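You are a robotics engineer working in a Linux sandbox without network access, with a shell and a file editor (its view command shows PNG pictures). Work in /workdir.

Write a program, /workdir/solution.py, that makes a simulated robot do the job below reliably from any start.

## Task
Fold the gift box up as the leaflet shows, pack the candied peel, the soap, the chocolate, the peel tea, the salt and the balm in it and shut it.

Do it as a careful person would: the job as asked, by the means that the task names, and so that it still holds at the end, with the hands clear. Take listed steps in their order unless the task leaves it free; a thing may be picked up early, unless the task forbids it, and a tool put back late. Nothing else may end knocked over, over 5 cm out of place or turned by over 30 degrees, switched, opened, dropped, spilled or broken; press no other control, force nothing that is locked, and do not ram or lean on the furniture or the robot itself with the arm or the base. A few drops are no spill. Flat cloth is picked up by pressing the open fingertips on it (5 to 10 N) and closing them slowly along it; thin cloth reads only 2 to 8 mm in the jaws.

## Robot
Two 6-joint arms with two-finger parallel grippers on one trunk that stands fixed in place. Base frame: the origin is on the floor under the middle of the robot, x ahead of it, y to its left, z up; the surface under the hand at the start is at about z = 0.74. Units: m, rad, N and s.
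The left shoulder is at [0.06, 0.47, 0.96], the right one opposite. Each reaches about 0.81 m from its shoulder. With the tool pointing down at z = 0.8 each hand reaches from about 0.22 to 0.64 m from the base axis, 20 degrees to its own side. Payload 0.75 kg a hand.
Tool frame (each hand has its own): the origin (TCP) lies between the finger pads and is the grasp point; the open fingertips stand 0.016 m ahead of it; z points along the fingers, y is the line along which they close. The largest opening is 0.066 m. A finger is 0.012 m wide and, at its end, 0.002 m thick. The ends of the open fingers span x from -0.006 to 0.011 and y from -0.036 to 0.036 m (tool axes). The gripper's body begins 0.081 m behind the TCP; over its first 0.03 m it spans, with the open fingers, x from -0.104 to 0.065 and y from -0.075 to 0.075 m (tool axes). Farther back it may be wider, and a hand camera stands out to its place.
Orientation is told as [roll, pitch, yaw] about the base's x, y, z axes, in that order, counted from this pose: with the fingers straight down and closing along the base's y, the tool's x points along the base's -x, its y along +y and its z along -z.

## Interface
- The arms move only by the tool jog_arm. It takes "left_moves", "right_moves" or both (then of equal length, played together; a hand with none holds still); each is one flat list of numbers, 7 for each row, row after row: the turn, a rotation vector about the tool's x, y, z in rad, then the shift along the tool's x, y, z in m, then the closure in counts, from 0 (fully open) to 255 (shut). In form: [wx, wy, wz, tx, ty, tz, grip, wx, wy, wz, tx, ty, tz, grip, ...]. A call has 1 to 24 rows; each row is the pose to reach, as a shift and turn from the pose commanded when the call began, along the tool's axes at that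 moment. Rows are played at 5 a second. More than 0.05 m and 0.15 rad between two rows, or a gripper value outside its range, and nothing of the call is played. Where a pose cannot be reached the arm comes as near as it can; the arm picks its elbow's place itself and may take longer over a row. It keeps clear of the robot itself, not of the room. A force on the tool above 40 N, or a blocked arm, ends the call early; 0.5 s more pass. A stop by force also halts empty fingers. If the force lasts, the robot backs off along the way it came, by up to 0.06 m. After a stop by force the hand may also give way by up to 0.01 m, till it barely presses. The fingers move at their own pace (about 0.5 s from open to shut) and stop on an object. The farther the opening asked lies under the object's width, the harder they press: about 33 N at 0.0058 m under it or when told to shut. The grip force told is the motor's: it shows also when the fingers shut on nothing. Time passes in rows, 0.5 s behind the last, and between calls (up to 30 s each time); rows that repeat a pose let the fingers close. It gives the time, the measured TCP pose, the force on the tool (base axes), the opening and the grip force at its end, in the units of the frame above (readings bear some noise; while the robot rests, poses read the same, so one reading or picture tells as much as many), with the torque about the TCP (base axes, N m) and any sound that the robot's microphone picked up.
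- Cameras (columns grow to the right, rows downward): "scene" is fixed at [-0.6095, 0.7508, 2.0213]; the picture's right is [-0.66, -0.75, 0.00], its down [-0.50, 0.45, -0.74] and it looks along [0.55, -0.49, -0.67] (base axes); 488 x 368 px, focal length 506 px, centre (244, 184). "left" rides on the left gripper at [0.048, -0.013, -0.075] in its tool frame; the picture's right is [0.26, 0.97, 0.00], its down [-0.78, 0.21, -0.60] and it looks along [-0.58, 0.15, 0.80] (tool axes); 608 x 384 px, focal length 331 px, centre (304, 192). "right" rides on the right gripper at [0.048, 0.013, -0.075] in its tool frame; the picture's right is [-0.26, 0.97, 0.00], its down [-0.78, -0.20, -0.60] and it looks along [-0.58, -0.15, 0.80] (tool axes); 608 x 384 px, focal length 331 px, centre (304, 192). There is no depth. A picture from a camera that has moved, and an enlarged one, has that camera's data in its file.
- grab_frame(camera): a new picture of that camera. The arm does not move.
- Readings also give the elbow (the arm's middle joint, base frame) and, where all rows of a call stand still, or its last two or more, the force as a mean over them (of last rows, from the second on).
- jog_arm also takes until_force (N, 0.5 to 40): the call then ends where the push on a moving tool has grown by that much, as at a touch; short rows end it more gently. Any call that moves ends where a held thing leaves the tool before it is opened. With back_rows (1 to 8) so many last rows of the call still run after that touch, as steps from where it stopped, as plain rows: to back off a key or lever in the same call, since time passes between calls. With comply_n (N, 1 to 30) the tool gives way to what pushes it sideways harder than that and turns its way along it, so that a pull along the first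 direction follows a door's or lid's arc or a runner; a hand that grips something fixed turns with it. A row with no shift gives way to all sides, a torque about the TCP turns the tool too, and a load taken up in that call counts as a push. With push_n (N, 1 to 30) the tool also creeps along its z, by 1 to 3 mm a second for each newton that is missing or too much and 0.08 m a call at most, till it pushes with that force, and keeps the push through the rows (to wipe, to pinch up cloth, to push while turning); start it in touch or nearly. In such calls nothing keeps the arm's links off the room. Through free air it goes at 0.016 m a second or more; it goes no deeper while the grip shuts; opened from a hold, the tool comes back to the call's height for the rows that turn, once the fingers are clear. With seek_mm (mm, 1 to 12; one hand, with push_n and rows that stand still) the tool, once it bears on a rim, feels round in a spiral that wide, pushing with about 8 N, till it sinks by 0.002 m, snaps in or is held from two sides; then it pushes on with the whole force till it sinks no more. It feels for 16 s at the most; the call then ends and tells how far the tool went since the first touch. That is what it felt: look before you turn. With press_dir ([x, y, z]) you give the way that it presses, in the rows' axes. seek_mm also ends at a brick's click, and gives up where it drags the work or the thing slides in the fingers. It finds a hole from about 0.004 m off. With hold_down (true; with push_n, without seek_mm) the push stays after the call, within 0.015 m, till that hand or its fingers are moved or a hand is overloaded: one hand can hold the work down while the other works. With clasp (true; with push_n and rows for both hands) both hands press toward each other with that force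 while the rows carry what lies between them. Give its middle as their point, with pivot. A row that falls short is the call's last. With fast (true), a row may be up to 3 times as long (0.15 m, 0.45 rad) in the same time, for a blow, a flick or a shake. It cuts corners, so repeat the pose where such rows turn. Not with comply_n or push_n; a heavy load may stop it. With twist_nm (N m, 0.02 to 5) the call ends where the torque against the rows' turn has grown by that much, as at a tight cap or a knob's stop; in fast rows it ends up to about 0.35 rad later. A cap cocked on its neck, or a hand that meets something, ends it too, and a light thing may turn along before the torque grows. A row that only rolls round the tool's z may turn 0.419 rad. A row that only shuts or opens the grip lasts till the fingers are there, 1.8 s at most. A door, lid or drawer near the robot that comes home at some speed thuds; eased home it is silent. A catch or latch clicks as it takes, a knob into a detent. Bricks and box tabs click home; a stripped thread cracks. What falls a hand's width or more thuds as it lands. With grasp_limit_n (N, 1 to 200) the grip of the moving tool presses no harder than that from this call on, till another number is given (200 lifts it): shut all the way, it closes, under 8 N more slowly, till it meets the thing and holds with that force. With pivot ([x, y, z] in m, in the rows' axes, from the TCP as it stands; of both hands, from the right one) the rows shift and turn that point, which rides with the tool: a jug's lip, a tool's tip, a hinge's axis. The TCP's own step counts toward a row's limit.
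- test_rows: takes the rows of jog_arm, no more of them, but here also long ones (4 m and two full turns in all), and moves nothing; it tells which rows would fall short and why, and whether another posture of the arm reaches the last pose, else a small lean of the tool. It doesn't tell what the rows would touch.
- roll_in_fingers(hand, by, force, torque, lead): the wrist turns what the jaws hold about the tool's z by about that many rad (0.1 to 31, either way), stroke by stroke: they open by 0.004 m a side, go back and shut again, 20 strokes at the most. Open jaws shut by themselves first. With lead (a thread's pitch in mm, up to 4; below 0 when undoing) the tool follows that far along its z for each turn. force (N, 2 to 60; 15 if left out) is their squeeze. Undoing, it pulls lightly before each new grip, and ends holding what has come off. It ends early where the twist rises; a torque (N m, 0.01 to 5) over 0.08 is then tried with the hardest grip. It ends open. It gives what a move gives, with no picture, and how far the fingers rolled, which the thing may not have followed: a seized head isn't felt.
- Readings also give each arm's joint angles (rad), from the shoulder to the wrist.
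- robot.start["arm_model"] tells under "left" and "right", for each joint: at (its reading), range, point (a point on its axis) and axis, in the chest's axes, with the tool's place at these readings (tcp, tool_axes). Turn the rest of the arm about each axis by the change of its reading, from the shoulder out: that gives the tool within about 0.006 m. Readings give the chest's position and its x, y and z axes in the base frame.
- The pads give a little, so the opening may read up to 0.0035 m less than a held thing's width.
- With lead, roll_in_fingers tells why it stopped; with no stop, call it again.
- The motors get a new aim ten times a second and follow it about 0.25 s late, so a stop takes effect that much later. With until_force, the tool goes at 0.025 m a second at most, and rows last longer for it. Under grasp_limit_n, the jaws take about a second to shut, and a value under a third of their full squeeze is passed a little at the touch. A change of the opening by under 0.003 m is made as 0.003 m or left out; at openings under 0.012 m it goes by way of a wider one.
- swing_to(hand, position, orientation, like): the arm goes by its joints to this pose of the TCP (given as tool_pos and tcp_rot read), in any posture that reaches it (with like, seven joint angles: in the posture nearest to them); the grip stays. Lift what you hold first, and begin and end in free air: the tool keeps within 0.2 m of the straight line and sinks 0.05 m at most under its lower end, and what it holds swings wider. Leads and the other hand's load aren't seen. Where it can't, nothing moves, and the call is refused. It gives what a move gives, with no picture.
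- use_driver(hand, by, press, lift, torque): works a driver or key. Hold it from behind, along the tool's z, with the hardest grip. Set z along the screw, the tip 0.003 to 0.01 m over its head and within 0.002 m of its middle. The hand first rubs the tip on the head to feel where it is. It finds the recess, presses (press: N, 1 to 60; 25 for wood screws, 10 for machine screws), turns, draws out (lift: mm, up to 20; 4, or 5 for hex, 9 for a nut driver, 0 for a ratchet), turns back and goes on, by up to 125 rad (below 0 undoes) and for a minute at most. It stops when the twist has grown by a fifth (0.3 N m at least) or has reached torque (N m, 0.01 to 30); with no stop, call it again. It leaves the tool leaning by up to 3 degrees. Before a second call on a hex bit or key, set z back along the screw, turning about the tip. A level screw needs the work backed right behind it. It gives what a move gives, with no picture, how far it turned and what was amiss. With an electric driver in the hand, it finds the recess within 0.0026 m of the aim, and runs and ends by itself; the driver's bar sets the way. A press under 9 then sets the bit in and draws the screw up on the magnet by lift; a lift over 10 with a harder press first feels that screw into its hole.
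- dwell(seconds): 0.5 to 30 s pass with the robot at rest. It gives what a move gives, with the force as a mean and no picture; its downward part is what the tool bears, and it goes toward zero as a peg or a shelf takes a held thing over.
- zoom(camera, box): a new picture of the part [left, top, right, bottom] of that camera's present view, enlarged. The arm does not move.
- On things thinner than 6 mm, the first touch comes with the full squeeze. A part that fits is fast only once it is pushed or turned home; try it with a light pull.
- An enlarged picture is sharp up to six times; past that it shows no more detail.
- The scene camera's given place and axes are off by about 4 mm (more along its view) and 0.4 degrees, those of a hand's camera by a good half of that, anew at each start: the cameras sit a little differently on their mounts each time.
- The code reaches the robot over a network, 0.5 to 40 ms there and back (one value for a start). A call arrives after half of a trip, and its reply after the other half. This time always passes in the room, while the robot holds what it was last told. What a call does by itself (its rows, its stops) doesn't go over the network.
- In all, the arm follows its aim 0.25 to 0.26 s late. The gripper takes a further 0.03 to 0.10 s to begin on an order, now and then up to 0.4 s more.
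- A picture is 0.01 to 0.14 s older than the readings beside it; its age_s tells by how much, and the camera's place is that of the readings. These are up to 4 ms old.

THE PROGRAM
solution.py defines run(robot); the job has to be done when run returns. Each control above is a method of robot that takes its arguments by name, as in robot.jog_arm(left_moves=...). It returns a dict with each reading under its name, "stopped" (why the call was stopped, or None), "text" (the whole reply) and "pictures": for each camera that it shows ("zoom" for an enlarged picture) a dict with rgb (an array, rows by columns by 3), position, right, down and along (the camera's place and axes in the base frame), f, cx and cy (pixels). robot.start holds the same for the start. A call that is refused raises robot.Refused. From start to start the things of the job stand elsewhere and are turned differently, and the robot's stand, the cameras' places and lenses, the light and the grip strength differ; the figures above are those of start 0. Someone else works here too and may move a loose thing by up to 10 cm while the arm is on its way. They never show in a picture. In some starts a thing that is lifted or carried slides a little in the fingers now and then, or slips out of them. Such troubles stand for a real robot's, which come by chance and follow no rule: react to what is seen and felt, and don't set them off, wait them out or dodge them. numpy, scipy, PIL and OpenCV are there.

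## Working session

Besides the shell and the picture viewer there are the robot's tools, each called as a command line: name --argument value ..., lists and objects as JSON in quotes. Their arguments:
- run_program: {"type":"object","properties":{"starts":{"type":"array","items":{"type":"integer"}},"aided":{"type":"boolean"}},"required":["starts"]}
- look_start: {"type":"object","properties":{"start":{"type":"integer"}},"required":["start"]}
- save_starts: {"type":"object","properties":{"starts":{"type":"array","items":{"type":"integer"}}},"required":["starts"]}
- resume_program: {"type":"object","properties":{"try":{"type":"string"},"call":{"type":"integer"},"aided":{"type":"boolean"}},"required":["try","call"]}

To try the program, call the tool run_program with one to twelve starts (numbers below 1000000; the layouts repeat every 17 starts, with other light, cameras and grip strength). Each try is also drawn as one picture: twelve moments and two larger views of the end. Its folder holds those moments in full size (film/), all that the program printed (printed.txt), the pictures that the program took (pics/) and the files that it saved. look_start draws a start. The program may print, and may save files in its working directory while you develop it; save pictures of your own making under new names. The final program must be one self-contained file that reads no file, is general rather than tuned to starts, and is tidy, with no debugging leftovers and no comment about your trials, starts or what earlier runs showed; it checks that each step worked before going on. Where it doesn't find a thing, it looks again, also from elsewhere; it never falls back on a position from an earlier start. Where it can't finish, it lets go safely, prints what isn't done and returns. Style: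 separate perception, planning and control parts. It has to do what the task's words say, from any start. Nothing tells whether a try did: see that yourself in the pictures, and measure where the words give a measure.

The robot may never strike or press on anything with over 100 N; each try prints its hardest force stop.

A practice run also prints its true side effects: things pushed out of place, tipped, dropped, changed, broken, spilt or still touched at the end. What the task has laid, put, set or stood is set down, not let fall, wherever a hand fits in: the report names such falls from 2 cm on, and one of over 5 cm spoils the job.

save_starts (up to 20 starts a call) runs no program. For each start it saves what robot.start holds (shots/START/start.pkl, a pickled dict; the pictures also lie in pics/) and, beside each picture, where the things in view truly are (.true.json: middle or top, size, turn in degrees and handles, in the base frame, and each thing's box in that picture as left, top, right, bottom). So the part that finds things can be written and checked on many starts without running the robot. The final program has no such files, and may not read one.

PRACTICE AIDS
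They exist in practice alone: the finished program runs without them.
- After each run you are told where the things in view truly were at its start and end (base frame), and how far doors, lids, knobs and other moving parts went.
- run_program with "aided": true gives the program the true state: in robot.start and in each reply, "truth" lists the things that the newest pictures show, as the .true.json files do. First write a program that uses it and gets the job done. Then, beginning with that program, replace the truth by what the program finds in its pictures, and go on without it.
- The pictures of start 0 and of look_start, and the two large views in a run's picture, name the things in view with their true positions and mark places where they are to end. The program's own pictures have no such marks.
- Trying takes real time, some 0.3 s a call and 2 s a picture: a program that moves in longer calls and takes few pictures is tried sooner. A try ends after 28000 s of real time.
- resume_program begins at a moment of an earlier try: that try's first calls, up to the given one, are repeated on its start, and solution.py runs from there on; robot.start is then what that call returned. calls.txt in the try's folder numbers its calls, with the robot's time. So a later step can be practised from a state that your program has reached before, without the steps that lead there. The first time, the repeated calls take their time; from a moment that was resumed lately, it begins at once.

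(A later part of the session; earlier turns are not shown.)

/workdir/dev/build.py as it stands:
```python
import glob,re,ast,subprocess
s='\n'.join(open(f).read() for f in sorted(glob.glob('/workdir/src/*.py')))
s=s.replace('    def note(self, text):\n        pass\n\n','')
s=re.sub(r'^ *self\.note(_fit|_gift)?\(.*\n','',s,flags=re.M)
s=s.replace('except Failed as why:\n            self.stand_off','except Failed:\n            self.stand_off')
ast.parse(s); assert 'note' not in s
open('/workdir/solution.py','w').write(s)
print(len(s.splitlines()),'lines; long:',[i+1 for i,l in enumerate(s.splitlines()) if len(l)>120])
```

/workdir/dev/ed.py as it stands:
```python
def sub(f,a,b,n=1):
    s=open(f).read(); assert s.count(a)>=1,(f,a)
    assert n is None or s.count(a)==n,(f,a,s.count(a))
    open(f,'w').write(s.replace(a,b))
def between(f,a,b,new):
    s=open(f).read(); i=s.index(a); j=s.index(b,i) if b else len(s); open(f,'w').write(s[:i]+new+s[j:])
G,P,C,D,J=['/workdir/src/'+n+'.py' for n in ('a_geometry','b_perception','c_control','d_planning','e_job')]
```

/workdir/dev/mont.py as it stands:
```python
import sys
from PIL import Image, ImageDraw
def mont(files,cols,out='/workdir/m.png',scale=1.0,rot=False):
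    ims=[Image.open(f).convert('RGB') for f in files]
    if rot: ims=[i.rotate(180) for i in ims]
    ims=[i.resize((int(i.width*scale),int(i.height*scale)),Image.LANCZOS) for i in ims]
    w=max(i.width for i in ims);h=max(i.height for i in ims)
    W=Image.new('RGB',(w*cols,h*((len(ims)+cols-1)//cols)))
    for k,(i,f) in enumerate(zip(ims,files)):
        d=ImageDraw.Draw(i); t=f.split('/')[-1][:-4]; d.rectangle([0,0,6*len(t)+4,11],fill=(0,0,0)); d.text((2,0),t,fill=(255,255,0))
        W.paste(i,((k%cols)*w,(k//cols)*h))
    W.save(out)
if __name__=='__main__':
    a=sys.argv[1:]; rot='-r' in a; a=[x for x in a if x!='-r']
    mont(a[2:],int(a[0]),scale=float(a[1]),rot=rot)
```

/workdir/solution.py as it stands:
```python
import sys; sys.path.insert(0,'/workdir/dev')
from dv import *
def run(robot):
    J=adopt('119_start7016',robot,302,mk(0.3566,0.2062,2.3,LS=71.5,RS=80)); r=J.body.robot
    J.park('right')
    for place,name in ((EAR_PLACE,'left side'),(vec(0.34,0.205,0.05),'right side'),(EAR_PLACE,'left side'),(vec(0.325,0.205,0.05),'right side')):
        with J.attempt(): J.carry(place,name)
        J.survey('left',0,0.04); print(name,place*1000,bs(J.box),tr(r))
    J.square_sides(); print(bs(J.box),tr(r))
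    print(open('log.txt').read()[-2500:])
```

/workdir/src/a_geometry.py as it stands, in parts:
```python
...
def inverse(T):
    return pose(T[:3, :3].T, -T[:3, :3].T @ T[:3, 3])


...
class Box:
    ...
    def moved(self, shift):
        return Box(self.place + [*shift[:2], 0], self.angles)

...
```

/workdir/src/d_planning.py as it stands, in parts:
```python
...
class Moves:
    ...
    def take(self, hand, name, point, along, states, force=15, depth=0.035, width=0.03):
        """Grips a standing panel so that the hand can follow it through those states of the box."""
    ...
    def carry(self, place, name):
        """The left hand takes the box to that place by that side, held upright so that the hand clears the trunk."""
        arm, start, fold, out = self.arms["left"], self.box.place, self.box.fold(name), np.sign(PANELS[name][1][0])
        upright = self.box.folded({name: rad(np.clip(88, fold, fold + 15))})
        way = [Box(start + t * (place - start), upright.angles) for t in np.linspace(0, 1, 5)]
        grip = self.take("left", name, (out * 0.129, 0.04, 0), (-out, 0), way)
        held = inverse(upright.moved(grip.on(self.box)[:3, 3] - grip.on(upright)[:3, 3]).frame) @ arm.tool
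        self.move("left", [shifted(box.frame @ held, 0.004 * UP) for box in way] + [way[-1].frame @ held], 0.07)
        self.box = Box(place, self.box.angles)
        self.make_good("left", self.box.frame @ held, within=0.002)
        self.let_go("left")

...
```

```bash
cd /workdir; head -6 runs/123_start7016/printed.txt | cut -c1-220; grep -v "  side" runs/123_start7016/log.txt | cut -c1-230 | head -40
```

```text
left side [368. 210.   0.] (372.9,209.6,0.3) RS=80 LS=73 box [0.378, 0.208, 0.742] y0 t0 RS=79.5 LS=72.4 RBE=-1 LBE=-1.1 LFE=-1.1
right side [340. 205.  50.] (337.8,205.8,2.4) RS=80 LS=73 box [0.343, 0.205, 0.742] y2 t0 RS=79.8 LS=72.2 RBE=-1 LBE=-1.1 LFE=-1.1
left side [368. 210.   0.] (371.2,208.1,0.2) RS=80 LS=74 box [0.376, 0.207, 0.742] y0 t0 RS=79.5 LS=72.5 RBE=-1 LBE=-1.1 LFE=-1.1
right side [325. 205.  50.] (322.1,205.0,2.3) RS=80 LS=73 box [0.327, 0.204, 0.742] y2 t0 RS=79.8 LS=72.1 RBE=-1 LBE=-1.1 LFE=-1.1
(364.4,209.4,-0.3) RS=91 LS=89 RBE=-20 LBE=-12 RFE=-20 LFE=-12 box [0.369, 0.208, 0.742] y0 t0 RS=90 LS=88.3 LBE=-13.6 RFE=-19.4 LFE=-13.4
2 [-61.9  29.3  23.9]: L w=0.4 sq=0 F=13 e=[-0.9 -0.7 -3.7] R w=0.0 sq=20 F=16 e=[-0.7  1.9 -0.3] | 
[316]   gripped: L w=2.2 sq=15 F=2 e=[ 1.   3.  -1.3] | 
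[328]   gripped: L w=2.2 sq=15 F=8 e=[-1.6  0.  -2.6] | 
[345]   gripped: L w=2.2 sq=15 F=5 e=[0.8 0.9 0.8] | 
[357]   gripped: L w=3.0 sq=13 F=7 e=[-2.2  0.6 -2.3] | 
  TEXT 369 left hand out of reach, approached as fa row 1 (row 1: the arm would meet the robot's body; short by 0.012 m and 0.0 rad)
[369] MISSED the left hand met something: (322.1,205.0,2.3) RS=80 LS=73 sh=0.96 | box [0.327, 0.204, 0.742] y2 t0 RS=79.8 LS=72.1 LBE=-1.1 LFE=-1.1
[375] brought: (322.2,204.9,2.3) RS=80 LS=72 sh=0.95 | box [0.327, 0.204, 0.742] y2 t0 RS=79.8 LS=72.1 RBE=-1 LBE=-1.1 LFE=-1.1
  TEXT 381 left hand out of reach, approached as fa row 1 (row 1: the arm would meet the robot's body; short by 0.012 m and 0.017 rad)
[381] MISSED the left hand met something: (322.2,204.9,2.3) RS=80 LS=72 sh=0.95 | box [0.327, 0.204, 0.742] y2 t0 RS=79.8 LS=72.1 LBE=-1.1 LFE=-1.1
[387] brought: (322.2,205.0,2.3) RS=80 LS=73 sh=0.95 | box [0.327, 0.204, 0.742] y2 t0 RS=79.8 LS=72.1 RBE=-1 LBE=-1.1 LFE=-1.1
[398]   gripped: L w=2.2 sq=15 F=4 e=[-2.8  1.3 -4. ] | 
[405] brought: (364.2,209.3,-0.3) RS=80 LS=72 sh=0.94 | box [0.369, 0.208, 0.742] y0 t0 RS=79.8 LS=72.1 RBE=-1 LBE=-1.1 LFE=-1.1
[411]   beside [-127.4   31.2   42. ]: L w=0.4 sq=0 F=3 e=[-2.   1.1  0.1] R w=0.0 sq=20 F=15 e=[-0.8  1.9 -0.2] | 
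[429] left side: (364.4,208.8,-0.3) RS=80 LS=89 LBE=-12 LFE=-12 sh=0.91 | box [0.369, 0.208, 0.742] y0 t0 RS=79.7 LS=88.3 LBE=-13.6 RFE=-1 LFE=-13.4
[432]   beside [123.8  29.8  43.1]: L w=0.0 sq=1 F=2 e=[ 1.1 -0.2  0.3] R w=0.0 sq=20 F=17 e=[-0.8  1.9 -0.3] | 
[450] right side: (364.4,209.4,-0.3) RS=91 LS=89 RBE=-20 LBE=-12 RFE=-20 LFE=-12 sh=0.94 | box [0.369, 0.208, 0.742] y0 t0 RS=90 LS=88.3 LBE=-13.6 RFE=-19.4 LFE=-13.4
```

```bash
cd /workdir/dev; cat > e10b.py <<'E'
from ed import *
sub(D,'''        grip = self.take("left", name, (out * 0.129, 0.04, 0), (-out, 0), way)
        held = inverse(upright.moved(grip.on(self.box)[:3, 3] - grip.on(upright)[:3, 3]).frame) @ arm.tool
''','''        self.take("left", name, (out * 0.129, 0.04, 0), (-out, 0), way)
        held = inverse(self.box.frame) @ arm.tool
''')
E
python3 e10b.py; cd ..; python3 dev/build.py; cp solution.py dev/final_v10.py; rm -rf src_v10; cp -r src src_v10; python3 dev/unused.py; awk 'length>120' solution.py | wc -l
for s in 7008 7014; do ls runs/119_start$s/pics/*.png | sort -V | tail -4 | head -2; done > /tmp/l; cat /tmp/l; python3 dev/mont.py 2 1 $(cat /tmp/l); grep -n -i "stop" runs/119_start7017/calls.txt | head
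```

```text
2069 lines; long: []
unused top run
default never used pose p
default never overridden in_front near
default never overridden _rim_points step
default never used box_mask camera
default never overridden fit_camera reaches
default never overridden likely_cameras count
default never used within_room ahead
default never overridden hide near
default never overridden take depth
default never overridden take width
default never overridden let_go depth
default never overridden square_side end
default never overridden fold_ear end
default never overridden tilt_lid_over end
default never overridden tuck_flap peak
0
runs/119_start7008/pics/1129_right.png
runs/119_start7008/pics/1132_right.png
runs/119_start7014/pics/1140_right.png
runs/119_start7014/pics/1166_right.png
```

View /workdir/m.png

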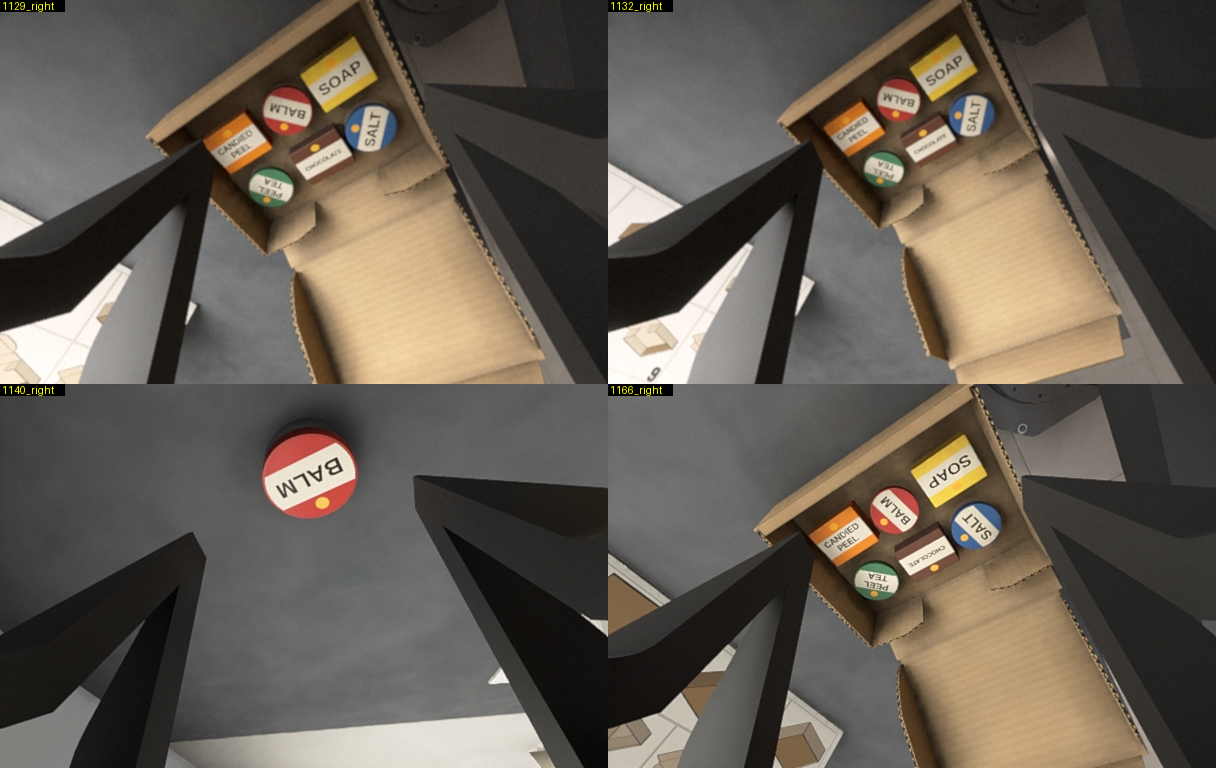

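run_program --starts '[7016,7018,7019,7021,7022,7023,7024,7025,7026,7027,7028,7029]'

```text
start 7016: the program ran to its end; ended at 1853 s after 1144 calls; force stops 0; side effects: none; picture: runs/124_start7016/film.png
truly, at the start (base frame, m): gift box middle [0.421, 0.048, 0.741], turned 34.0 degrees; gift box inside top [0.42, 0.049, 0.743], turned 34.0 degrees; soap middle [0.474, -0.271, 0.749], turned -92.0 degrees; chocolate middle [0.569, -0.226, 0.748], turned -63.0 degrees; salt middle [0.436, -0.361, 0.749], turned -113.0 degrees; balm middle [0.533, -0.36, 0.748], turned -56.0 degrees; gift box left side middle [0.318, -0.021, 0.741], turned to 0.0 degrees (shut 90.0, open 0.0); gift box left back ear middle [0.258, 0.068, 0.741], turned to 0.0 degrees (shut 90.0, open 0.0); gift box left front ear middle [0.378, -0.111, 0.741], turned to -0.0 degrees (shut 90.0, open 0.0); gift box back wall middle [0.36, 0.139, 0.741], turned to -0.0 degrees (shut 90.0, open 0.0); gift box left lid wing middle [0.206, 0.165, 0.741], turned to 0.0 degrees (shut 90.0, open 0.0); gift box front wall middle [0.482, -0.043, 0.741], turned to -0.0 degrees (shut 90.0, open 0.0); gift box wall top middle [0.499, -0.068, 0.741], turned to -0.0 degrees (shut 90.0, open 0.0); gift box lid middle [0.302, 0.225, 0.741], turned to -0.0 degrees (shut 90.0, open 0.0); gift box inner wall middle [0.516, -0.094, 0.741], turned to -0.0 degrees (shut 90.0, open 0.0); gift box right side middle [0.524, 0.117, 0.741], turned to 0.0 degrees (shut 90.0, open 0.0)
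truly, at the end (base frame, m): gift box middle [0.367, -0.026, 0.741], turned -1.0 degrees; candied peel middle [0.422, -0.053, 0.752], turned 179.0 degrees; gift box inside top [0.367, -0.024, 0.743], turned -1.0 degrees; soap middle [0.312, -0.052, 0.752], turned 179.0 degrees; chocolate middle [0.367, 0.007, 0.751], turned -1.0 degrees; peel tea middle [0.428, 0.004, 0.752], turned -82.0 degrees; salt middle [0.308, 0.004, 0.752], turned -131.0 degrees; balm middle [0.366, -0.049, 0.751], turned -84.0 degrees; gift box wall top middle [0.365, -0.104, 0.797], turned to 88.7 degrees (shut 90.0, open 0.0); gift box front wall middle [0.365, -0.108, 0.769], turned to 89.5 degrees (shut 90.0, open 0.0); gift box inner wall middle [0.365, -0.1, 0.77], turned to 90.5 degrees (shut 90.0, open 0.0); gift box back wall middle [0.369, 0.056, 0.769], turned to 89.2 degrees (shut 90.0, open 0.0); gift box left back ear middle [0.301, 0.054, 0.769], turned to 89.6 degrees (shut 90.0, open 0.0); gift box right back ear middle [0.436, 0.051, 0.769], turned to 89.6 degrees (shut 90.0, open 0.0); gift box lid middle [0.367, -0.02, 0.794], turned to 92.3 degrees (shut 90.0, open 0.0); gift box left side middle [0.27, -0.024, 0.769], turned to 89.4 degrees (shut 90.0, open 0.0)
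truly, parts that move: gift box left side turns from 90 (shut) to 0 (open) degrees: 0 at the start, 0 to 148.9 on the way, 89.4 at the end; gift box left back ear turns from 90 (shut) to 0 (open) degrees: 0 at the start, -31.3 to 155 on the way, 89.6 at the end; gift box left front ear turns from 90 (shut) to 0 (open) degrees: -0 at the start, -30.8 to 154.4 on the way, 89.6 at the end; gift box back wall turns from 90 (shut) to 0 (open) degrees: -0 at the start, -1 to 90.5 on the way, 89.2 at the end; gift box left lid wing turns from 90 (shut) to 0 (open) degrees: 0 at the start, 0 to 155.1 on the way, 91.3 at the end; gift box front wall turns from 90 (shut) to 0 (open) degrees: -0 at the start, -2.7 to 90.5 on the way, 89.5 at the end; gift box wall top turns from 90 (shut) to 0 (open) degrees: -0 at the start, -0.2 to 90.2 on the way, 88.7 at the end; gift box lid turns from 90 (shut) to 0 (open) degrees: -0 at the start, -0.1 to 92.3 on the way, 92.3 at the end
The box is folded, packed and shut.

start 7018: the program ran to its end; ended at 1674 s after 1006 calls; force stops 0; side effects: none; picture: runs/124_start7018/film.png
truly, at the start (base frame, m): gift box middle [0.449, 0.036, 0.741], turned 6.0 degrees; candied peel middle [0.337, -0.272, 0.749], turned -93.0 degrees; gift box inside top [0.449, 0.038, 0.743], turned 6.0 degrees; soap middle [0.433, -0.247, 0.749], turned -82.0 degrees; chocolate middle [0.549, -0.245, 0.748], turned -107.0 degrees; peel tea middle [0.297, -0.384, 0.749], turned -77.0 degrees; salt middle [0.418, -0.355, 0.749], turned -74.0 degrees; balm middle [0.594, -0.359, 0.748], turned -74.0 degrees; gift box left side middle [0.325, 0.024, 0.741], turned to 0.0 degrees (shut 90.0, open 0.0); gift box left front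 ear middle [0.336, -0.083, 0.741], turned to -0.0 degrees (shut 90.0, open 0.0); gift box front wall middle [0.46, -0.072, 0.741], turned to -0.0 degrees (shut 90.0, open 0.0); gift box left back ear middle [0.315, 0.131, 0.741], turned to 0.0 degrees (shut 90.0, open 0.0); gift box wall top middle [0.463, -0.103, 0.741], turned to -0.0 degrees (shut 90.0, open 0.0); gift box inner wall middle [0.466, -0.133, 0.741], turned to -0.0 degrees (shut 90.0, open 0.0); gift box back wall middle [0.438, 0.145, 0.741], turned to -0.0 degrees (shut 90.0, open 0.0); gift box right side middle [0.572, 0.049, 0.741], turned to 0.0 degrees (shut 90.0, open 0.0)
truly, at the end (base frame, m): gift box middle [0.351, -0.019, 0.741], turned 0.0 degrees; candied peel middle [0.406, -0.045, 0.752], turned -179.0 degrees; gift box inside top [0.351, -0.017, 0.743], turned 0.0 degrees; soap middle [0.295, -0.046, 0.752], turned -179.0 degrees; chocolate middle [0.352, 0.015, 0.751], turned -180.0 degrees; peel tea middle [0.41, 0.011, 0.752], turned -38.0 degrees; salt middle [0.299, 0.012, 0.752], turned -92.0 degrees; gift box wall top middle [0.35, -0.098, 0.797], turned to 88.5 degrees (shut 90.0, open 0.0); gift box front wall middle [0.35, -0.101, 0.769], turned to 89.5 degrees (shut 90.0, open 0.0); gift box inner wall middle [0.35, -0.094, 0.77], turned to 90.8 degrees (shut 90.0, open 0.0); gift box back wall middle [0.351, 0.064, 0.769], turned to 87.8 degrees (shut 90.0, open 0.0); gift box left back ear middle [0.284, 0.06, 0.769], turned to 89.6 degrees (shut 90.0, open 0.0); gift box right back ear middle [0.418, 0.059, 0.769], turned to 89.6 degrees (shut 90.0, open 0.0); gift box lid middle [0.351, -0.012, 0.794], turned to 93.7 degrees (shut 90.0, open 0.0); gift box left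 side middle [0.254, -0.019, 0.769], turned to 89.5 degrees (shut 90.0, open 0.0); gift box right side middle [0.447, -0.019, 0.769], turned to 89.5 degrees (shut 90.0, open 0.0)
truly, parts that move: gift box left side turns from 90 (shut) to 0 (open) degrees: 0 at the start, 0 to 145.7 on the way, 89.5 at the end; gift box left front ear turns from 90 (shut) to 0 (open) degrees: -0 at the start, -22.1 to 155.6 on the way, 89.6 at the end; gift box front wall turns from 90 (shut) to 0 (open) degrees: -0 at the start, -2.5 to 90.5 on the way, 89.5 at the end; gift box left back ear turns from 90 (shut) to 0 (open) degrees: 0 at the start, -22.4 to 155.3 on the way, 89.6 at the end; gift box wall top turns from 90 (shut) to 0 (open) degrees: -0 at the start, -0.2 to 89.9 on the way, 88.5 at the end; gift box inner wall turns from 90 (shut) to 0 (open) degrees: -0 at the start, -0 to 131 on the way, 90.8 at the end; gift box back wall turns from 90 (shut) to 0 (open) degrees: -0 at the start, -0.6 to 90.5 on the way, 87.8 at the end; gift box right side turns from 90 (shut) to 0 (open) degrees: 0 at the start, 0 to 151.6 on the way, 89.5 at the end
The box is folded, packed and shut.

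start 7019: the program ran to its end; ended at 1811 s after 1151 calls; force stops 0; side effects: none; picture: runs/124_start7019/film.png
truly, at the start (base frame, m): gift box middle [0.409, 0.053, 0.741], turned -34.0 degrees; candied peel middle [0.326, -0.24, 0.749], turned -54.0 degrees; gift box inside top [0.41, 0.054, 0.743], turned -34.0 degrees; soap middle [0.411, -0.225, 0.749], turned -84.0 degrees; chocolate middle [0.552, -0.191, 0.748], turned -80.0 degrees; peel tea middle [0.384, -0.332, 0.749], turned -71.0 degrees; salt middle [0.457, -0.362, 0.749], turned -79.0 degrees; balm middle [0.539, -0.351, 0.748], turned -91.0 degrees; gift box front wall middle [0.347, -0.038, 0.741], turned to -0.0 degrees (shut 90.0, open 0.0); gift box wall top middle [0.33, -0.063, 0.741], turned to -0.0 degrees (shut 90.0, open 0.0); gift box left front ear middle [0.246, 0.033, 0.741], turned to -0.0 degrees (shut 90.0, open 0.0); gift box left side middle [0.306, 0.122, 0.741], turned to 0.0 degrees (shut 90.0, open 0.0); gift box inner wall middle [0.313, -0.088, 0.741], turned to -0.0 degrees (shut 90.0, open 0.0); gift box right front ear middle [0.451, -0.106, 0.741], turned to -0.0 degrees (shut 90.0, open 0.0); gift box right side middle [0.511, -0.017, 0.741], turned to 0.0 degrees (shut 90.0, open 0.0); gift box back wall middle [0.47, 0.143, 0.741], turned to -0.0 degrees (shut 90.0, open 0.0)
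truly, at the end (base frame, m): gift box middle [0.354, -0.02, 0.741], turned -2.0 degrees; candied peel middle [0.411, -0.047, 0.752], turned 179.0 degrees; gift box inside top [0.354, -0.018, 0.743], turned -2.0 degrees; soap middle [0.299, -0.045, 0.752], turned 179.0 degrees; chocolate middle [0.355, 0.013, 0.751], turned 179.0 degrees; peel tea middle [0.411, 0.01, 0.752], turned -97.0 degrees; salt middle [0.3, 0.012, 0.752], turned -96.0 degrees; balm middle [0.355, -0.043, 0.751], turned -106.0 degrees; gift box wall top middle [0.351, -0.098, 0.797], turned to 87.3 degrees (shut 90.0, open 0.0); gift box front wall middle [0.351, -0.102, 0.769], turned to 89.5 degrees (shut 90.0, open 0.0); gift box inner wall middle [0.351, -0.095, 0.77], turned to 92.0 degrees (shut 90.0, open 0.0); gift box back wall middle [0.356, 0.063, 0.769], turned to 87.8 degrees (shut 90.0, open 0.0); gift box left back ear middle [0.289, 0.061, 0.769], turned to 89.5 degrees (shut 90.0, open 0.0); gift box right back ear middle [0.424, 0.056, 0.769], turned to 89.6 degrees (shut 90.0, open 0.0); gift box lid middle [0.354, -0.013, 0.795], turned to 93.4 degrees (shut 90.0, open 0.0); gift box left side middle [0.257, -0.017, 0.769], turned to 89.5 degrees (shut 90.0, open 0.0)
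truly, parts that move: gift box front wall turns from 90 (shut) to 0 (open) degrees: -0 at the start, -4.3 to 90.6 on the way, 89.5 at the end; gift box wall top turns from 90 (shut) to 0 (open) degrees: -0 at the start, -0.2 to 88.8 on the way, 87.3 at the end; gift box left front ear turns from 90 (shut) to 0 (open) degrees: -0 at the start, -25.8 to 154.4 on the way, 89.6 at the end; gift box left side turns from 90 (shut) to 0 (open) degrees: 0 at the start, 0 to 147 on the way, 89.5 at the end; gift box inner wall turns from 90 (shut) to 0 (open) degrees: -0 at the start, -0 to 128.7 on the way, 92 at the end; gift box right front ear turns from 90 (shut) to 0 (open) degrees: -0 at the start, -36.9 to 149.2 on the way, 89.6 at the end; gift box right side turns from 90 (shut) to 0 (open) degrees: 0 at the start, 0 to 150.3 on the way, 89.1 at the end; gift box back wall turns from 90 (shut) to 0 (open) degrees: -0 at the start, -1.4 to 90.5 on the way, 87.8 at the end
The box is folded, packed and shut.

start 7021: the program ran to its end; ended at 1790 s after 1092 calls; force stops 0; side effects: none; picture: runs/124_start7021/film.png
truly, at the start (base frame, m): gift box middle [0.389, 0.055, 0.741], turned 5.0 degrees; candied peel middle [0.307, -0.25, 0.749], turned -78.0 degrees; gift box inside top [0.389, 0.056, 0.743], turned 5.0 degrees; soap middle [0.458, -0.26, 0.749], turned -114.0 degrees; peel tea middle [0.346, -0.36, 0.749], turned -88.0 degrees; salt middle [0.421, -0.405, 0.749], turned -118.0 degrees; balm middle [0.502, -0.364, 0.748], turned -120.0 degrees; gift box left side middle [0.265, 0.044, 0.741], turned to -0.0 degrees (shut 90.0, open 0.0); gift box left front ear middle [0.274, -0.063, 0.741], turned to -0.0 degrees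 (shut 90.0, open 0.0); gift box front wall middle [0.398, -0.054, 0.741], turned to -0.0 degrees (shut 90.0, open 0.0); gift box wall top middle [0.401, -0.085, 0.741], turned to -0.0 degrees (shut 90.0, open 0.0); gift box left back ear middle [0.256, 0.151, 0.741], turned to 0.0 degrees (shut 90.0, open 0.0); gift box inner wall middle [0.403, -0.115, 0.741], turned to -0.0 degrees (shut 90.0, open 0.0); gift box back wall middle [0.38, 0.163, 0.741], turned to -0.0 degrees (shut 90.0, open 0.0); gift box right side middle [0.512, 0.065, 0.741], turned to 0.0 degrees (shut 90.0, open 0.0); gift box right front ear middle [0.521, -0.042, 0.741], turned to -0.0 degrees (shut 90.0, open 0.0)
truly, at the end (base frame, m): gift box middle [0.361, -0.017, 0.741], turned 0.0 degrees; candied peel middle [0.421, -0.042, 0.752], turned -179.0 degrees; gift box inside top [0.361, -0.015, 0.743], turned 0.0 degrees; soap middle [0.305, -0.048, 0.752], turned -175.0 degrees; chocolate middle [0.36, 0.017, 0.751], turned 0.0 degrees; peel tea middle [0.419, 0.015, 0.752], turned -48.0 degrees; salt middle [0.309, 0.014, 0.752], turned -157.0 degrees; balm middle [0.363, -0.043, 0.751], turned -135.0 degrees; gift box wall top middle [0.361, -0.096, 0.797], turned to 88.5 degrees (shut 90.0, open 0.0); gift box front wall middle [0.361, -0.099, 0.769], turned to 89.5 degrees (shut 90.0, open 0.0); gift box inner wall middle [0.361, -0.092, 0.77], turned to 90.8 degrees (shut 90.0, open 0.0); gift box back wall middle [0.361, 0.065, 0.769], turned to 87.8 degrees (shut 90.0, open 0.0); gift box left back ear middle [0.293, 0.061, 0.769], turned to 89.7 degrees (shut 90.0, open 0.0); gift box right back ear middle [0.428, 0.061, 0.769], turned to 89.6 degrees (shut 90.0, open 0.0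); gift box lid middle [0.361, -0.01, 0.794], turned to 93.7 degrees (shut 90.0, open 0.0); gift box left side middle [0.264, -0.017, 0.769], turned to 89.5 degrees (shut 90.0, open 0.0)
truly, parts that move: gift box left side turns from 90 (shut) to 0 (open) degrees: -0 at the start, -0 to 147.3 on the way, 89.5 at the end; gift box left front ear turns from 90 (shut) to 0 (open) degrees: -0 at the start, -26.5 to 155.1 on the way, 89.6 at the end; gift box front wall turns from 90 (shut) to 0 (open) degrees: -0 at the start, -2.6 to 90.6 on the way, 89.5 at the end; gift box wall top turns from 90 (shut) to 0 (open) degrees: -0 at the start, -0.2 to 90.1 on the way, 88.5 at the end; gift box left back ear turns from 90 (shut) to 0 (open) degrees: 0 at the start, -26.8 to 155.1 on the way, 89.7 at the end; gift box inner wall turns from 90 (shut) to 0 (open) degrees: -0 at the start, -0 to 133.1 on the way, 90.8 at the end; gift box back wall turns from 90 (shut) to 0 (open) degrees: -0 at the start, -0.5 to 90.5 on the way, 87.8 at the end; gift box right side turns from 90 (shut) to 0 (open) degrees: 0 at the start, 0 to 151.3 on the way, 89.2 at the end
The box is folded, packed and shut.

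start 7022: the program ran to its end; ended at 1674 s after 1036 calls; force stops 0; side effects: none; picture: runs/124_start7022/film.png
truly, at the start (base frame, m): gift box middle [0.421, 0.021, 0.741], turned 11.0 degrees; candied peel middle [0.346, -0.233, 0.749], turned -97.0 degrees; gift box inside top [0.421, 0.022, 0.743], turned 11.0 degrees; soap middle [0.449, -0.249, 0.749], turned -114.0 degrees; chocolate middle [0.554, -0.25, 0.748], turned -62.0 degrees; peel tea middle [0.351, -0.367, 0.749], turned -64.0 degrees; salt middle [0.451, -0.364, 0.749], turned -63.0 degrees; balm middle [0.546, -0.335, 0.748], turned -86.0 degrees; gift box left side middle [0.299, -0.003, 0.741], turned to 0.0 degrees (shut 90.0, open 0.0); gift box left front ear middle [0.32, -0.109, 0.741], turned to -0.0 degrees (shut 90.0, open 0.0); gift box left back ear middle [0.279, 0.103, 0.741], turned to 0.0 degrees (shut 90.0, open 0.0); gift box front wall middle [0.442, -0.087, 0.741], turned to -0.0 degrees (shut 90.0, open 0.0); gift box back wall middle [0.4, 0.128, 0.741], turned to -0.0 degrees (shut 90.0, open 0.0); gift box wall top middle [0.448, -0.117, 0.741], turned to -0.0 degrees (shut 90.0, open 0.0); gift box inner wall middle [0.453, -0.147, 0.741], turned to -0.0 degrees (shut 90.0, open 0.0); gift box left lid wing middle [0.269, 0.212, 0.741], turned to 0.0 degrees (shut 90.0, open 0.0)
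truly, at the end (base frame, m): gift box middle [0.361, -0.033, 0.741], turned -1.0 degrees; candied peel middle [0.415, -0.06, 0.752], turned -179.0 degrees; gift box inside top [0.361, -0.031, 0.743], turned -1.0 degrees; soap middle [0.303, -0.058, 0.752], turned 180.0 degrees; chocolate middle [0.359, -0.002, 0.751], turned 0.0 degrees; peel tea middle [0.42, -0.002, 0.752], turned -55.0 degrees; salt middle [0.306, -0.004, 0.752], turned -79.0 degrees; balm middle [0.362, -0.058, 0.751], turned -131.0 degrees; gift box wall top middle [0.36, -0.111, 0.797], turned to 87.8 degrees (shut 90.0, open 0.0); gift box front wall middle [0.36, -0.115, 0.769], turned to 89.5 degrees (shut 90.0, open 0.0); gift box inner wall middle [0.36, -0.108, 0.77], turned to 91.4 degrees (shut 90.0, open 0.0); gift box back wall middle [0.362, 0.05, 0.769], turned to 87.8 degrees (shut 90.0, open 0.0); gift box left back ear middle [0.294, 0.046, 0.769], turned to 89.6 degrees (shut 90.0, open 0.0); gift box lid middle [0.361, -0.026, 0.794], turned to 93.7 degrees (shut 90.0, open 0.0); gift box right back ear middle [0.429, 0.045, 0.769], turned to 89.6 degrees (shut 90.0, open 0.0); gift box left side middle [0.264, -0.032, 0.769], turned to 89.5 degrees (shut 90.0, open 0.0)
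truly, parts that move: gift box left side turns from 90 (shut) to 0 (open) degrees: 0 at the start, 0 to 148 on the way, 89.5 at the end; gift box left front ear turns from 90 (shut) to 0 (open) degrees: -0 at the start, -27.8 to 155.8 on the way, 89.6 at the end; gift box left back ear turns from 90 (shut) to 0 (open) degrees: 0 at the start, -27.8 to 154.9 on the way, 89.6 at the end; gift box front wall turns from 90 (shut) to 0 (open) degrees: -0 at the start, -4.1 to 90.6 on the way, 89.5 at the end; gift box back wall turns from 90 (shut) to 0 (open) degrees: -0 at the start, -0.7 to 90.5 on the way, 87.8 at the end; gift box wall top turns from 90 (shut) to 0 (open) degrees: -0 at the start, -0.1 to 89.3 on the way, 87.8 at the end; gift box inner wall turns from 90 (shut) to 0 (open) degrees: -0 at the start, -0 to 129.9 on the way, 91.4 at the end; gift box left lid wing turns from 90 (shut) to 0 (open) degrees: 0 at the start, 0 to 158 on the way, 92.9 at the end
The box is folded, packed and shut.

start 7023: the program ran to its end; ended at 1746 s after 1137 calls; force stops 0; side effects: none; picture: runs/124_start7023/film.png
truly, at the start (base frame, m): gift box middle [0.44, 0.025, 0.741], turned -17.0 degrees; candied peel middle [0.309, -0.199, 0.749], turned -111.0 degrees; gift box inside top [0.44, 0.027, 0.743], turned -17.0 degrees; soap middle [0.463, -0.271, 0.749], turned -102.0 degrees; chocolate middle [0.562, -0.198, 0.748], turned -105.0 degrees; peel tea middle [0.315, -0.298, 0.749], turned -112.0 degrees; salt middle [0.437, -0.386, 0.749], turned -81.0 degrees; balm middle [0.535, -0.369, 0.748], turned -60.0 degrees; gift box left side middle [0.321, 0.061, 0.741], turned to 0.0 degrees (shut 90.0, open 0.0); gift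 box left front ear middle [0.29, -0.042, 0.741], turned to -0.0 degrees (shut 90.0, open 0.0); gift box front wall middle [0.409, -0.079, 0.741], turned to -0.0 degrees (shut 90.0, open 0.0); gift box left back ear middle [0.352, 0.164, 0.741], turned to 0.0 degrees (shut 90.0, open 0.0); gift box wall top middle [0.4, -0.109, 0.741], turned to -0.0 degrees (shut 90.0, open 0.0); gift box back wall middle [0.471, 0.13, 0.741], turned to -0.0 degrees (shut 90.0, open 0.0); gift box inner wall middle [0.391, -0.138, 0.741], turned to -0.0 degrees (shut 90.0, open 0.0); gift box right side middle [0.559, -0.01, 0.741], turned to 0.0 degrees (shut 90.0, open 0.0)
truly, at the end (base frame, m): gift box middle [0.363, -0.015, 0.741], turned 0.0 degrees; candied peel middle [0.42, -0.04, 0.752], turned -179.0 degrees; gift box inside top [0.363, -0.014, 0.743], turned 0.0 degrees; soap middle [0.31, -0.044, 0.752], turned -177.0 degrees; chocolate middle [0.367, 0.019, 0.751], turned -179.0 degrees; peel tea middle [0.422, 0.017, 0.752], turned -86.0 degrees; salt middle [0.303, 0.012, 0.752], turned -94.0 degrees; balm middle [0.369, -0.036, 0.751], turned -71.0 degrees; gift box wall top middle [0.363, -0.094, 0.797], turned to 87.7 degrees (shut 90.0, open 0.0); gift box front wall middle [0.363, -0.097, 0.769], turned to 89.5 degrees (shut 90.0, open 0.0); gift box inner wall middle [0.363, -0.09, 0.77], turned to 91.6 degrees (shut 90.0, open 0.0); gift box back wall middle [0.363, 0.067, 0.769], turned to 87.8 degrees (shut 90.0, open 0.0); gift box left back ear middle [0.296, 0.063, 0.769], turned to 89.6 degrees (shut 90.0, open 0.0); gift box right back ear middle [0.431, 0.063, 0.769], turned to 89.6 degrees (shut 90.0, open 0.0); gift box lid middle [0.363, -0.008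, 0.794], turned to 94.1 degrees (shut 90.0, open 0.0); gift box left side middle [0.266, -0.015, 0.769], turned to 89.6 degrees (shut 90.0, open 0.0)
truly, parts that move: gift box left side turns from 90 (shut) to 0 (open) degrees: 0 at the start, 0 to 145.6 on the way, 89.6 at the end; gift box left front ear turns from 90 (shut) to 0 (open) degrees: -0 at the start, -21.9 to 156.1 on the way, 89.6 at the end; gift box front wall turns from 90 (shut) to 0 (open) degrees: -0 at the start, -1 to 90.6 on the way, 89.5 at the end; gift box left back ear turns from 90 (shut) to 0 (open) degrees: 0 at the start, -22.2 to 155.7 on the way, 89.6 at the end; gift box wall top turns from 90 (shut) to 0 (open) degrees: -0 at the start, -0.2 to 89.2 on the way, 87.7 at the end; gift box back wall turns from 90 (shut) to 0 (open) degrees: -0 at the start, -0.7 to 90.5 on the way, 87.8 at the end; gift box inner wall turns from 90 (shut) to 0 (open) degrees: -0 at the start, -0 to 129.5 on the way, 91.6 at the end; gift box right side turns from 90 (shut) to 0 (open) degrees: 0 at the start, 0 to 149.6 on the way, 89.6 at the end
The box is folded, packed and shut.

start 7024: the program ran to its end; ended at 1640 s after 1028 calls; force stops 0; side effects: none; picture: runs/124_start7024/film.png
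truly, at the start (base frame, m): gift box middle [0.419, 0.076, 0.741], turned -19.0 degrees; candied peel middle [0.336, -0.234, 0.749], turned -115.0 degrees; gift box inside top [0.42, 0.078, 0.743], turned -19.0 degrees; soap middle [0.477, -0.219, 0.749], turned -124.0 degrees; chocolate middle [0.555, -0.181, 0.748], turned -68.0 degrees; peel tea middle [0.368, -0.338, 0.749], turned -103.0 degrees; salt middle [0.475, -0.369, 0.749], turned -107.0 degrees; balm middle [0.556, -0.395, 0.748], turned -84.0 degrees; gift box front wall middle [0.384, -0.027, 0.741], turned to -0.0 degrees (shut 90.0, open 0.0); gift box wall top middle [0.374, -0.056, 0.741], turned to -0.0 degrees (shut 90.0, open 0.0); gift box inner wall middle [0.364, -0.085, 0.741], turned to -0.0 degrees (shut 90.0, open 0.0); gift box left front ear middle [0.267, 0.015, 0.741], turned to -0.0 degrees (shut 90.0, open 0.0); gift box left side middle [0.302, 0.117, 0.741], turned to 0.0 degrees (shut 90.0, open 0.0); gift box right front ear middle [0.501, -0.066, 0.741], turned to -0.0 degrees (shut 90.0, open 0.0); gift box right side middle [0.537, 0.036, 0.741], turned to 0.0 degrees (shut 90.0, open 0.0); gift box back wall middle [0.455, 0.18, 0.741], turned to -0.0 degrees (shut 90.0, open 0.0)
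truly, at the end (base frame, m): gift box middle [0.357, -0.02, 0.741], turned 1.0 degrees; candied peel middle [0.415, -0.046, 0.752], turned -178.0 degrees; gift box inside top [0.357, -0.018, 0.743], turned 1.0 degrees; soap middle [0.303, -0.048, 0.752], turned -178.0 degrees; chocolate middle [0.359, 0.013, 0.751], turned 1.0 degrees; peel tea middle [0.413, 0.011, 0.752], turned -97.0 degrees; salt middle [0.303, 0.008, 0.752], turned -132.0 degrees; gift box wall top middle [0.359, -0.098, 0.797], turned to 89.0 degrees (shut 90.0, open 0.0); gift box front wall middle [0.359, -0.102, 0.769], turned to 89.5 degrees (shut 90.0, open 0.0); gift box inner wall middle [0.358, -0.094, 0.77], turned to 90.3 degrees (shut 90.0, open 0.0); gift box back wall middle [0.356, 0.063, 0.769], turned to 87.8 degrees (shut 90.0, open 0.0); gift box left back ear middle [0.289, 0.058, 0.769], turned to 89.5 degrees (shut 90.0, open 0.0); gift box right back ear middle [0.424, 0.06, 0.769], turned to 89.5 degrees (shut 90.0, open 0.0); gift box lid middle [0.357, -0.013, 0.794], turned to 93.8 degrees (shut 90.0, open 0.0); gift box left side middle [0.261, -0.021, 0.769], turned to 89.5 degrees (shut 90.0, open 0.0); gift box right side middle [0.454, -0.018, 0.769], turned to 89.5 degrees (shut 90.0, open 0.0)
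truly, parts that move: gift box front wall turns from 90 (shut) to 0 (open) degrees: -0 at the start, -3.5 to 90.6 on the way, 89.5 at the end; gift box wall top turns from 90 (shut) to 0 (open) degrees: -0 at the start, -0.2 to 90.5 on the way, 89 at the end; gift box inner wall turns from 90 (shut) to 0 (open) degrees: -0 at the start, -0 to 131.8 on the way, 90.3 at the end; gift box left front ear turns from 90 (shut) to 0 (open) degrees: -0 at the start, -26.1 to 154.8 on the way, 89.6 at the end; gift box left side turns from 90 (shut) to 0 (open) degrees: 0 at the start, 0 to 147.1 on the way, 89.5 at the end; gift box right front ear turns from 90 (shut) to 0 (open) degrees: -0 at the start, -41.2 to 150.3 on the way, 89.6 at the end; gift box right side turns from 90 (shut) to 0 (open) degrees: 0 at the start, 0 to 151.4 on the way, 89.5 at the end; gift box back wall turns from 90 (shut) to 0 (open) degrees: -0 at the start, -1 to 90.5 on the way, 87.8 at the end
The box is folded, packed and shut.

start 7025: the program ran to its end; ended at 1675 s after 1068 calls; force stops 0; side effects: none; picture: runs/124_start7025/film.png
truly, at the start (base frame, m): gift box middle [0.423, 0.055, 0.741], turned 22.0 degrees; candied peel middle [0.307, -0.187, 0.749], turned -95.0 degrees; gift box inside top [0.422, 0.057, 0.743], turned 22.0 degrees; soap middle [0.443, -0.245, 0.749], turned -67.0 degrees; chocolate middle [0.544, -0.182, 0.748], turned -108.0 degrees; peel tea middle [0.327, -0.365, 0.749], turned -91.0 degrees; salt middle [0.472, -0.333, 0.749], turned -110.0 degrees; balm middle [0.607, -0.383, 0.748], turned -98.0 degrees; gift box left side middle [0.307, 0.009, 0.741], turned to 0.0 degrees (shut 90.0, open 0.0); gift box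 left front ear middle [0.347, -0.091, 0.741], turned to -0.0 degrees (shut 90.0, open 0.0); gift box left back ear middle [0.268, 0.109, 0.741], turned to 0.0 degrees (shut 90.0, open 0.0); gift box front wall middle [0.463, -0.046, 0.741], turned to -0.0 degrees (shut 90.0, open 0.0); gift box wall top middle [0.474, -0.075, 0.741], turned to -0.0 degrees (shut 90.0, open 0.0); gift box back wall middle [0.382, 0.157, 0.741], turned to -0.0 degrees (shut 90.0, open 0.0); gift box inner wall middle [0.486, -0.103, 0.741], turned to -0.0 degrees (shut 90.0, open 0.0); gift box left lid wing middle [0.237, 0.214, 0.741], turned to 0.0 degrees (shut 90.0, open 0.0)
truly, at the end (base frame, m): gift box middle [0.36, -0.016, 0.741], turned 0.0 degrees; candied peel middle [0.417, -0.04, 0.752], turned -179.0 degrees; gift box inside top [0.36, -0.014, 0.743], turned 0.0 degrees; soap middle [0.304, -0.042, 0.752], turned -180.0 degrees; chocolate middle [0.362, 0.018, 0.751], turned 179.0 degrees; peel tea middle [0.42, 0.015, 0.752], turned 176.0 degrees; salt middle [0.305, 0.015, 0.752], turned -127.0 degrees; gift box wall top middle [0.36, -0.094, 0.797], turned to 89.6 degrees (shut 90.0, open 0.0); gift box front wall middle [0.36, -0.098, 0.769], turned to 89.5 degrees (shut 90.0, open 0.0); gift box inner wall middle [0.36, -0.09, 0.769], turned to 89.7 degrees (shut 90.0, open 0.0); gift box back wall middle [0.361, 0.067, 0.769], turned to 87.8 degrees (shut 90.0, open 0.0); gift box left back ear middle [0.293, 0.063, 0.769], turned to 89.5 degrees (shut 90.0, open 0.0); gift box right back ear middle [0.428, 0.062, 0.769], turned to 89.5 degrees (shut 90.0, open 0.0); gift box lid middle [0.36, -0.009, 0.794], turned to 93.8 degrees (shut 90.0, open 0.0);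 gift box left side middle [0.263, -0.015, 0.769], turned to 89.7 degrees (shut 90.0, open 0.0); gift box right side middle [0.457, -0.016, 0.769], turned to 89.8 degrees (shut 90.0, open 0.0)
truly, parts that move: gift box left side turns from 90 (shut) to 0 (open) degrees: 0 at the start, 0 to 148 on the way, 89.7 at the end; gift box left front ear turns from 90 (shut) to 0 (open) degrees: -0 at the start, -27.8 to 155.4 on the way, 89.6 at the end; gift box left back ear turns from 90 (shut) to 0 (open) degrees: 0 at the start, -27.8 to 155.5 on the way, 89.5 at the end; gift box front wall turns from 90 (shut) to 0 (open) degrees: -0 at the start, -2.9 to 90.7 on the way, 89.5 at the end; gift box wall top turns from 90 (shut) to 0 (open) degrees: -0 at the start, -0.3 to 91.6 on the way, 89.6 at the end; gift box back wall turns from 90 (shut) to 0 (open) degrees: -0 at the start, -1 to 90.5 on the way, 87.8 at the end; gift box inner wall turns from 90 (shut) to 0 (open) degrees: -0 at the start, -0 to 135.9 on the way, 89.7 at the end; gift box left lid wing turns from 90 (shut) to 0 (open) degrees: 0 at the start, 0 to 157.1 on the way, 92.1 at the end
The box is folded, packed and shut.

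start 7026: the program ran to its end; ended at 1932 s after 1257 calls; force stops 0; side effects: none; picture: runs/124_start7026/film.png
truly, at the start (base frame, m): gift box middle [0.437, 0.055, 0.741], turned -17.0 degrees; candied peel middle [0.417, -0.326, 0.749], turned -83.0 degrees; gift box inside top [0.437, 0.056, 0.743], turned -17.0 degrees; soap middle [0.416, -0.241, 0.749], turned -87.0 degrees; chocolate middle [0.527, -0.213, 0.748], turned -124.0 degrees; salt middle [0.482, -0.343, 0.749], turned -89.0 degrees; balm middle [0.474, -0.428, 0.748], turned -95.0 degrees; gift box left front ear middle [0.286, -0.011, 0.741], turned to -0.0 degrees (shut 90.0, open 0.0); gift box left side middle [0.318, 0.092, 0.741], turned to 0.0 degrees (shut 90.0, open 0.0); gift box front wall middle [0.404, -0.049, 0.741], turned to -0.0 degrees (shut 90.0, open 0.0); gift box wall top middle [0.395, -0.079, 0.741], turned to -0.0 degrees (shut 90.0, open 0.0); gift box inner wall middle [0.386, -0.108, 0.741], turned to -0.0 degrees (shut 90.0, open 0.0); gift box left back ear middle [0.351, 0.195, 0.741], turned to 0.0 degrees (shut 90.0, open 0.0); gift box right front ear middle [0.523, -0.085, 0.741], turned to -0.0 degrees (shut 90.0, open 0.0); gift box back wall middle [0.469, 0.159, 0.741], turned to -0.0 degrees (shut 90.0, open 0.0); gift box right side middle [0.555, 0.018, 0.741], turned to 0.0 degrees (shut 90.0, open 0.0)
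truly, at the end (base frame, m): gift box middle [0.359, -0.015, 0.741], turned -1.0 degrees; candied peel middle [0.369, -0.326, 0.761], turned -90.0 degrees; gift box inside top [0.359, -0.013, 0.743], turned -1.0 degrees; soap middle [0.306, -0.045, 0.752], turned -176.0 degrees; chocolate middle [0.363, 0.018, 0.751], turned -178.0 degrees; peel tea middle [0.419, 0.015, 0.752], turned -81.0 degrees; salt middle [0.305, 0.012, 0.752], turned -105.0 degrees; balm middle [0.36, -0.04, 0.751], turned -101.0 degrees; gift box wall top middle [0.359, -0.094, 0.796], turned to 91.4 degrees (shut 90.0, open 0.0); gift box front wall middle [0.358, -0.097, 0.769], turned to 89.5 degrees (shut 90.0, open 0.0); gift box inner wall middle [0.359, -0.09, 0.769], turned to 87.9 degrees (shut 90.0, open 0.0); gift box back wall middle [0.36, 0.068, 0.769], turned to 87.8 degrees (shut 90.0, open 0.0); gift box left back ear middle [0.293, 0.064, 0.769], turned to 89.5 degrees (shut 90.0, open 0.0); gift box right back ear middle [0.428, 0.063, 0.769], turned to 89.5 degrees (shut 90.0, open 0.0); gift box lid middle [0.359, -0.008, 0.794], turned to 93.7 degrees (shut 90.0, open 0.0); gift box left side middle [0.263, -0.014, 0.769], turned to 89.5 degrees (shut 90.0, open 0.0)
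truly, parts that move: gift box left front ear turns from 90 (shut) to 0 (open) degrees: -0 at the start, -27.8 to 155.3 on the way, 89.6 at the end; gift box left side turns from 90 (shut) to 0 (open) degrees: 0 at the start, 0 to 147.6 on the way, 89.5 at the end; gift box front wall turns from 90 (shut) to 0 (open) degrees: -0 at the start, -4.2 to 90.5 on the way, 89.5 at the end; gift box wall top turns from 90 (shut) to 0 (open) degrees: -0 at the start, -0.2 to 93.4 on the way, 91.4 at the end; gift box inner wall turns from 90 (shut) to 0 (open) degrees: -0 at the start, -0 to 134.9 on the way, 87.9 at the end; gift box left back ear turns from 90 (shut) to 0 (open) degrees: 0 at the start, -27.8 to 154.9 on the way, 89.5 at the end; gift box right front ear turns from 90 (shut) to 0 (open) degrees: -0 at the start, -39.6 to 151.6 on the way, 89.6 at the end; gift box back wall turns from 90 (shut) to 0 (open) degrees: -0 at the start, -0.7 to 90.5 on the way, 87.8 at the end
The candied peel is no longer on the table, but its label was not seen in the box.
The box is folded, packed and shut.

start 7027: the program ran to its end; ended at 1658 s after 1032 calls; force stops 0; side effects: none; picture: runs/124_start7027/film.png
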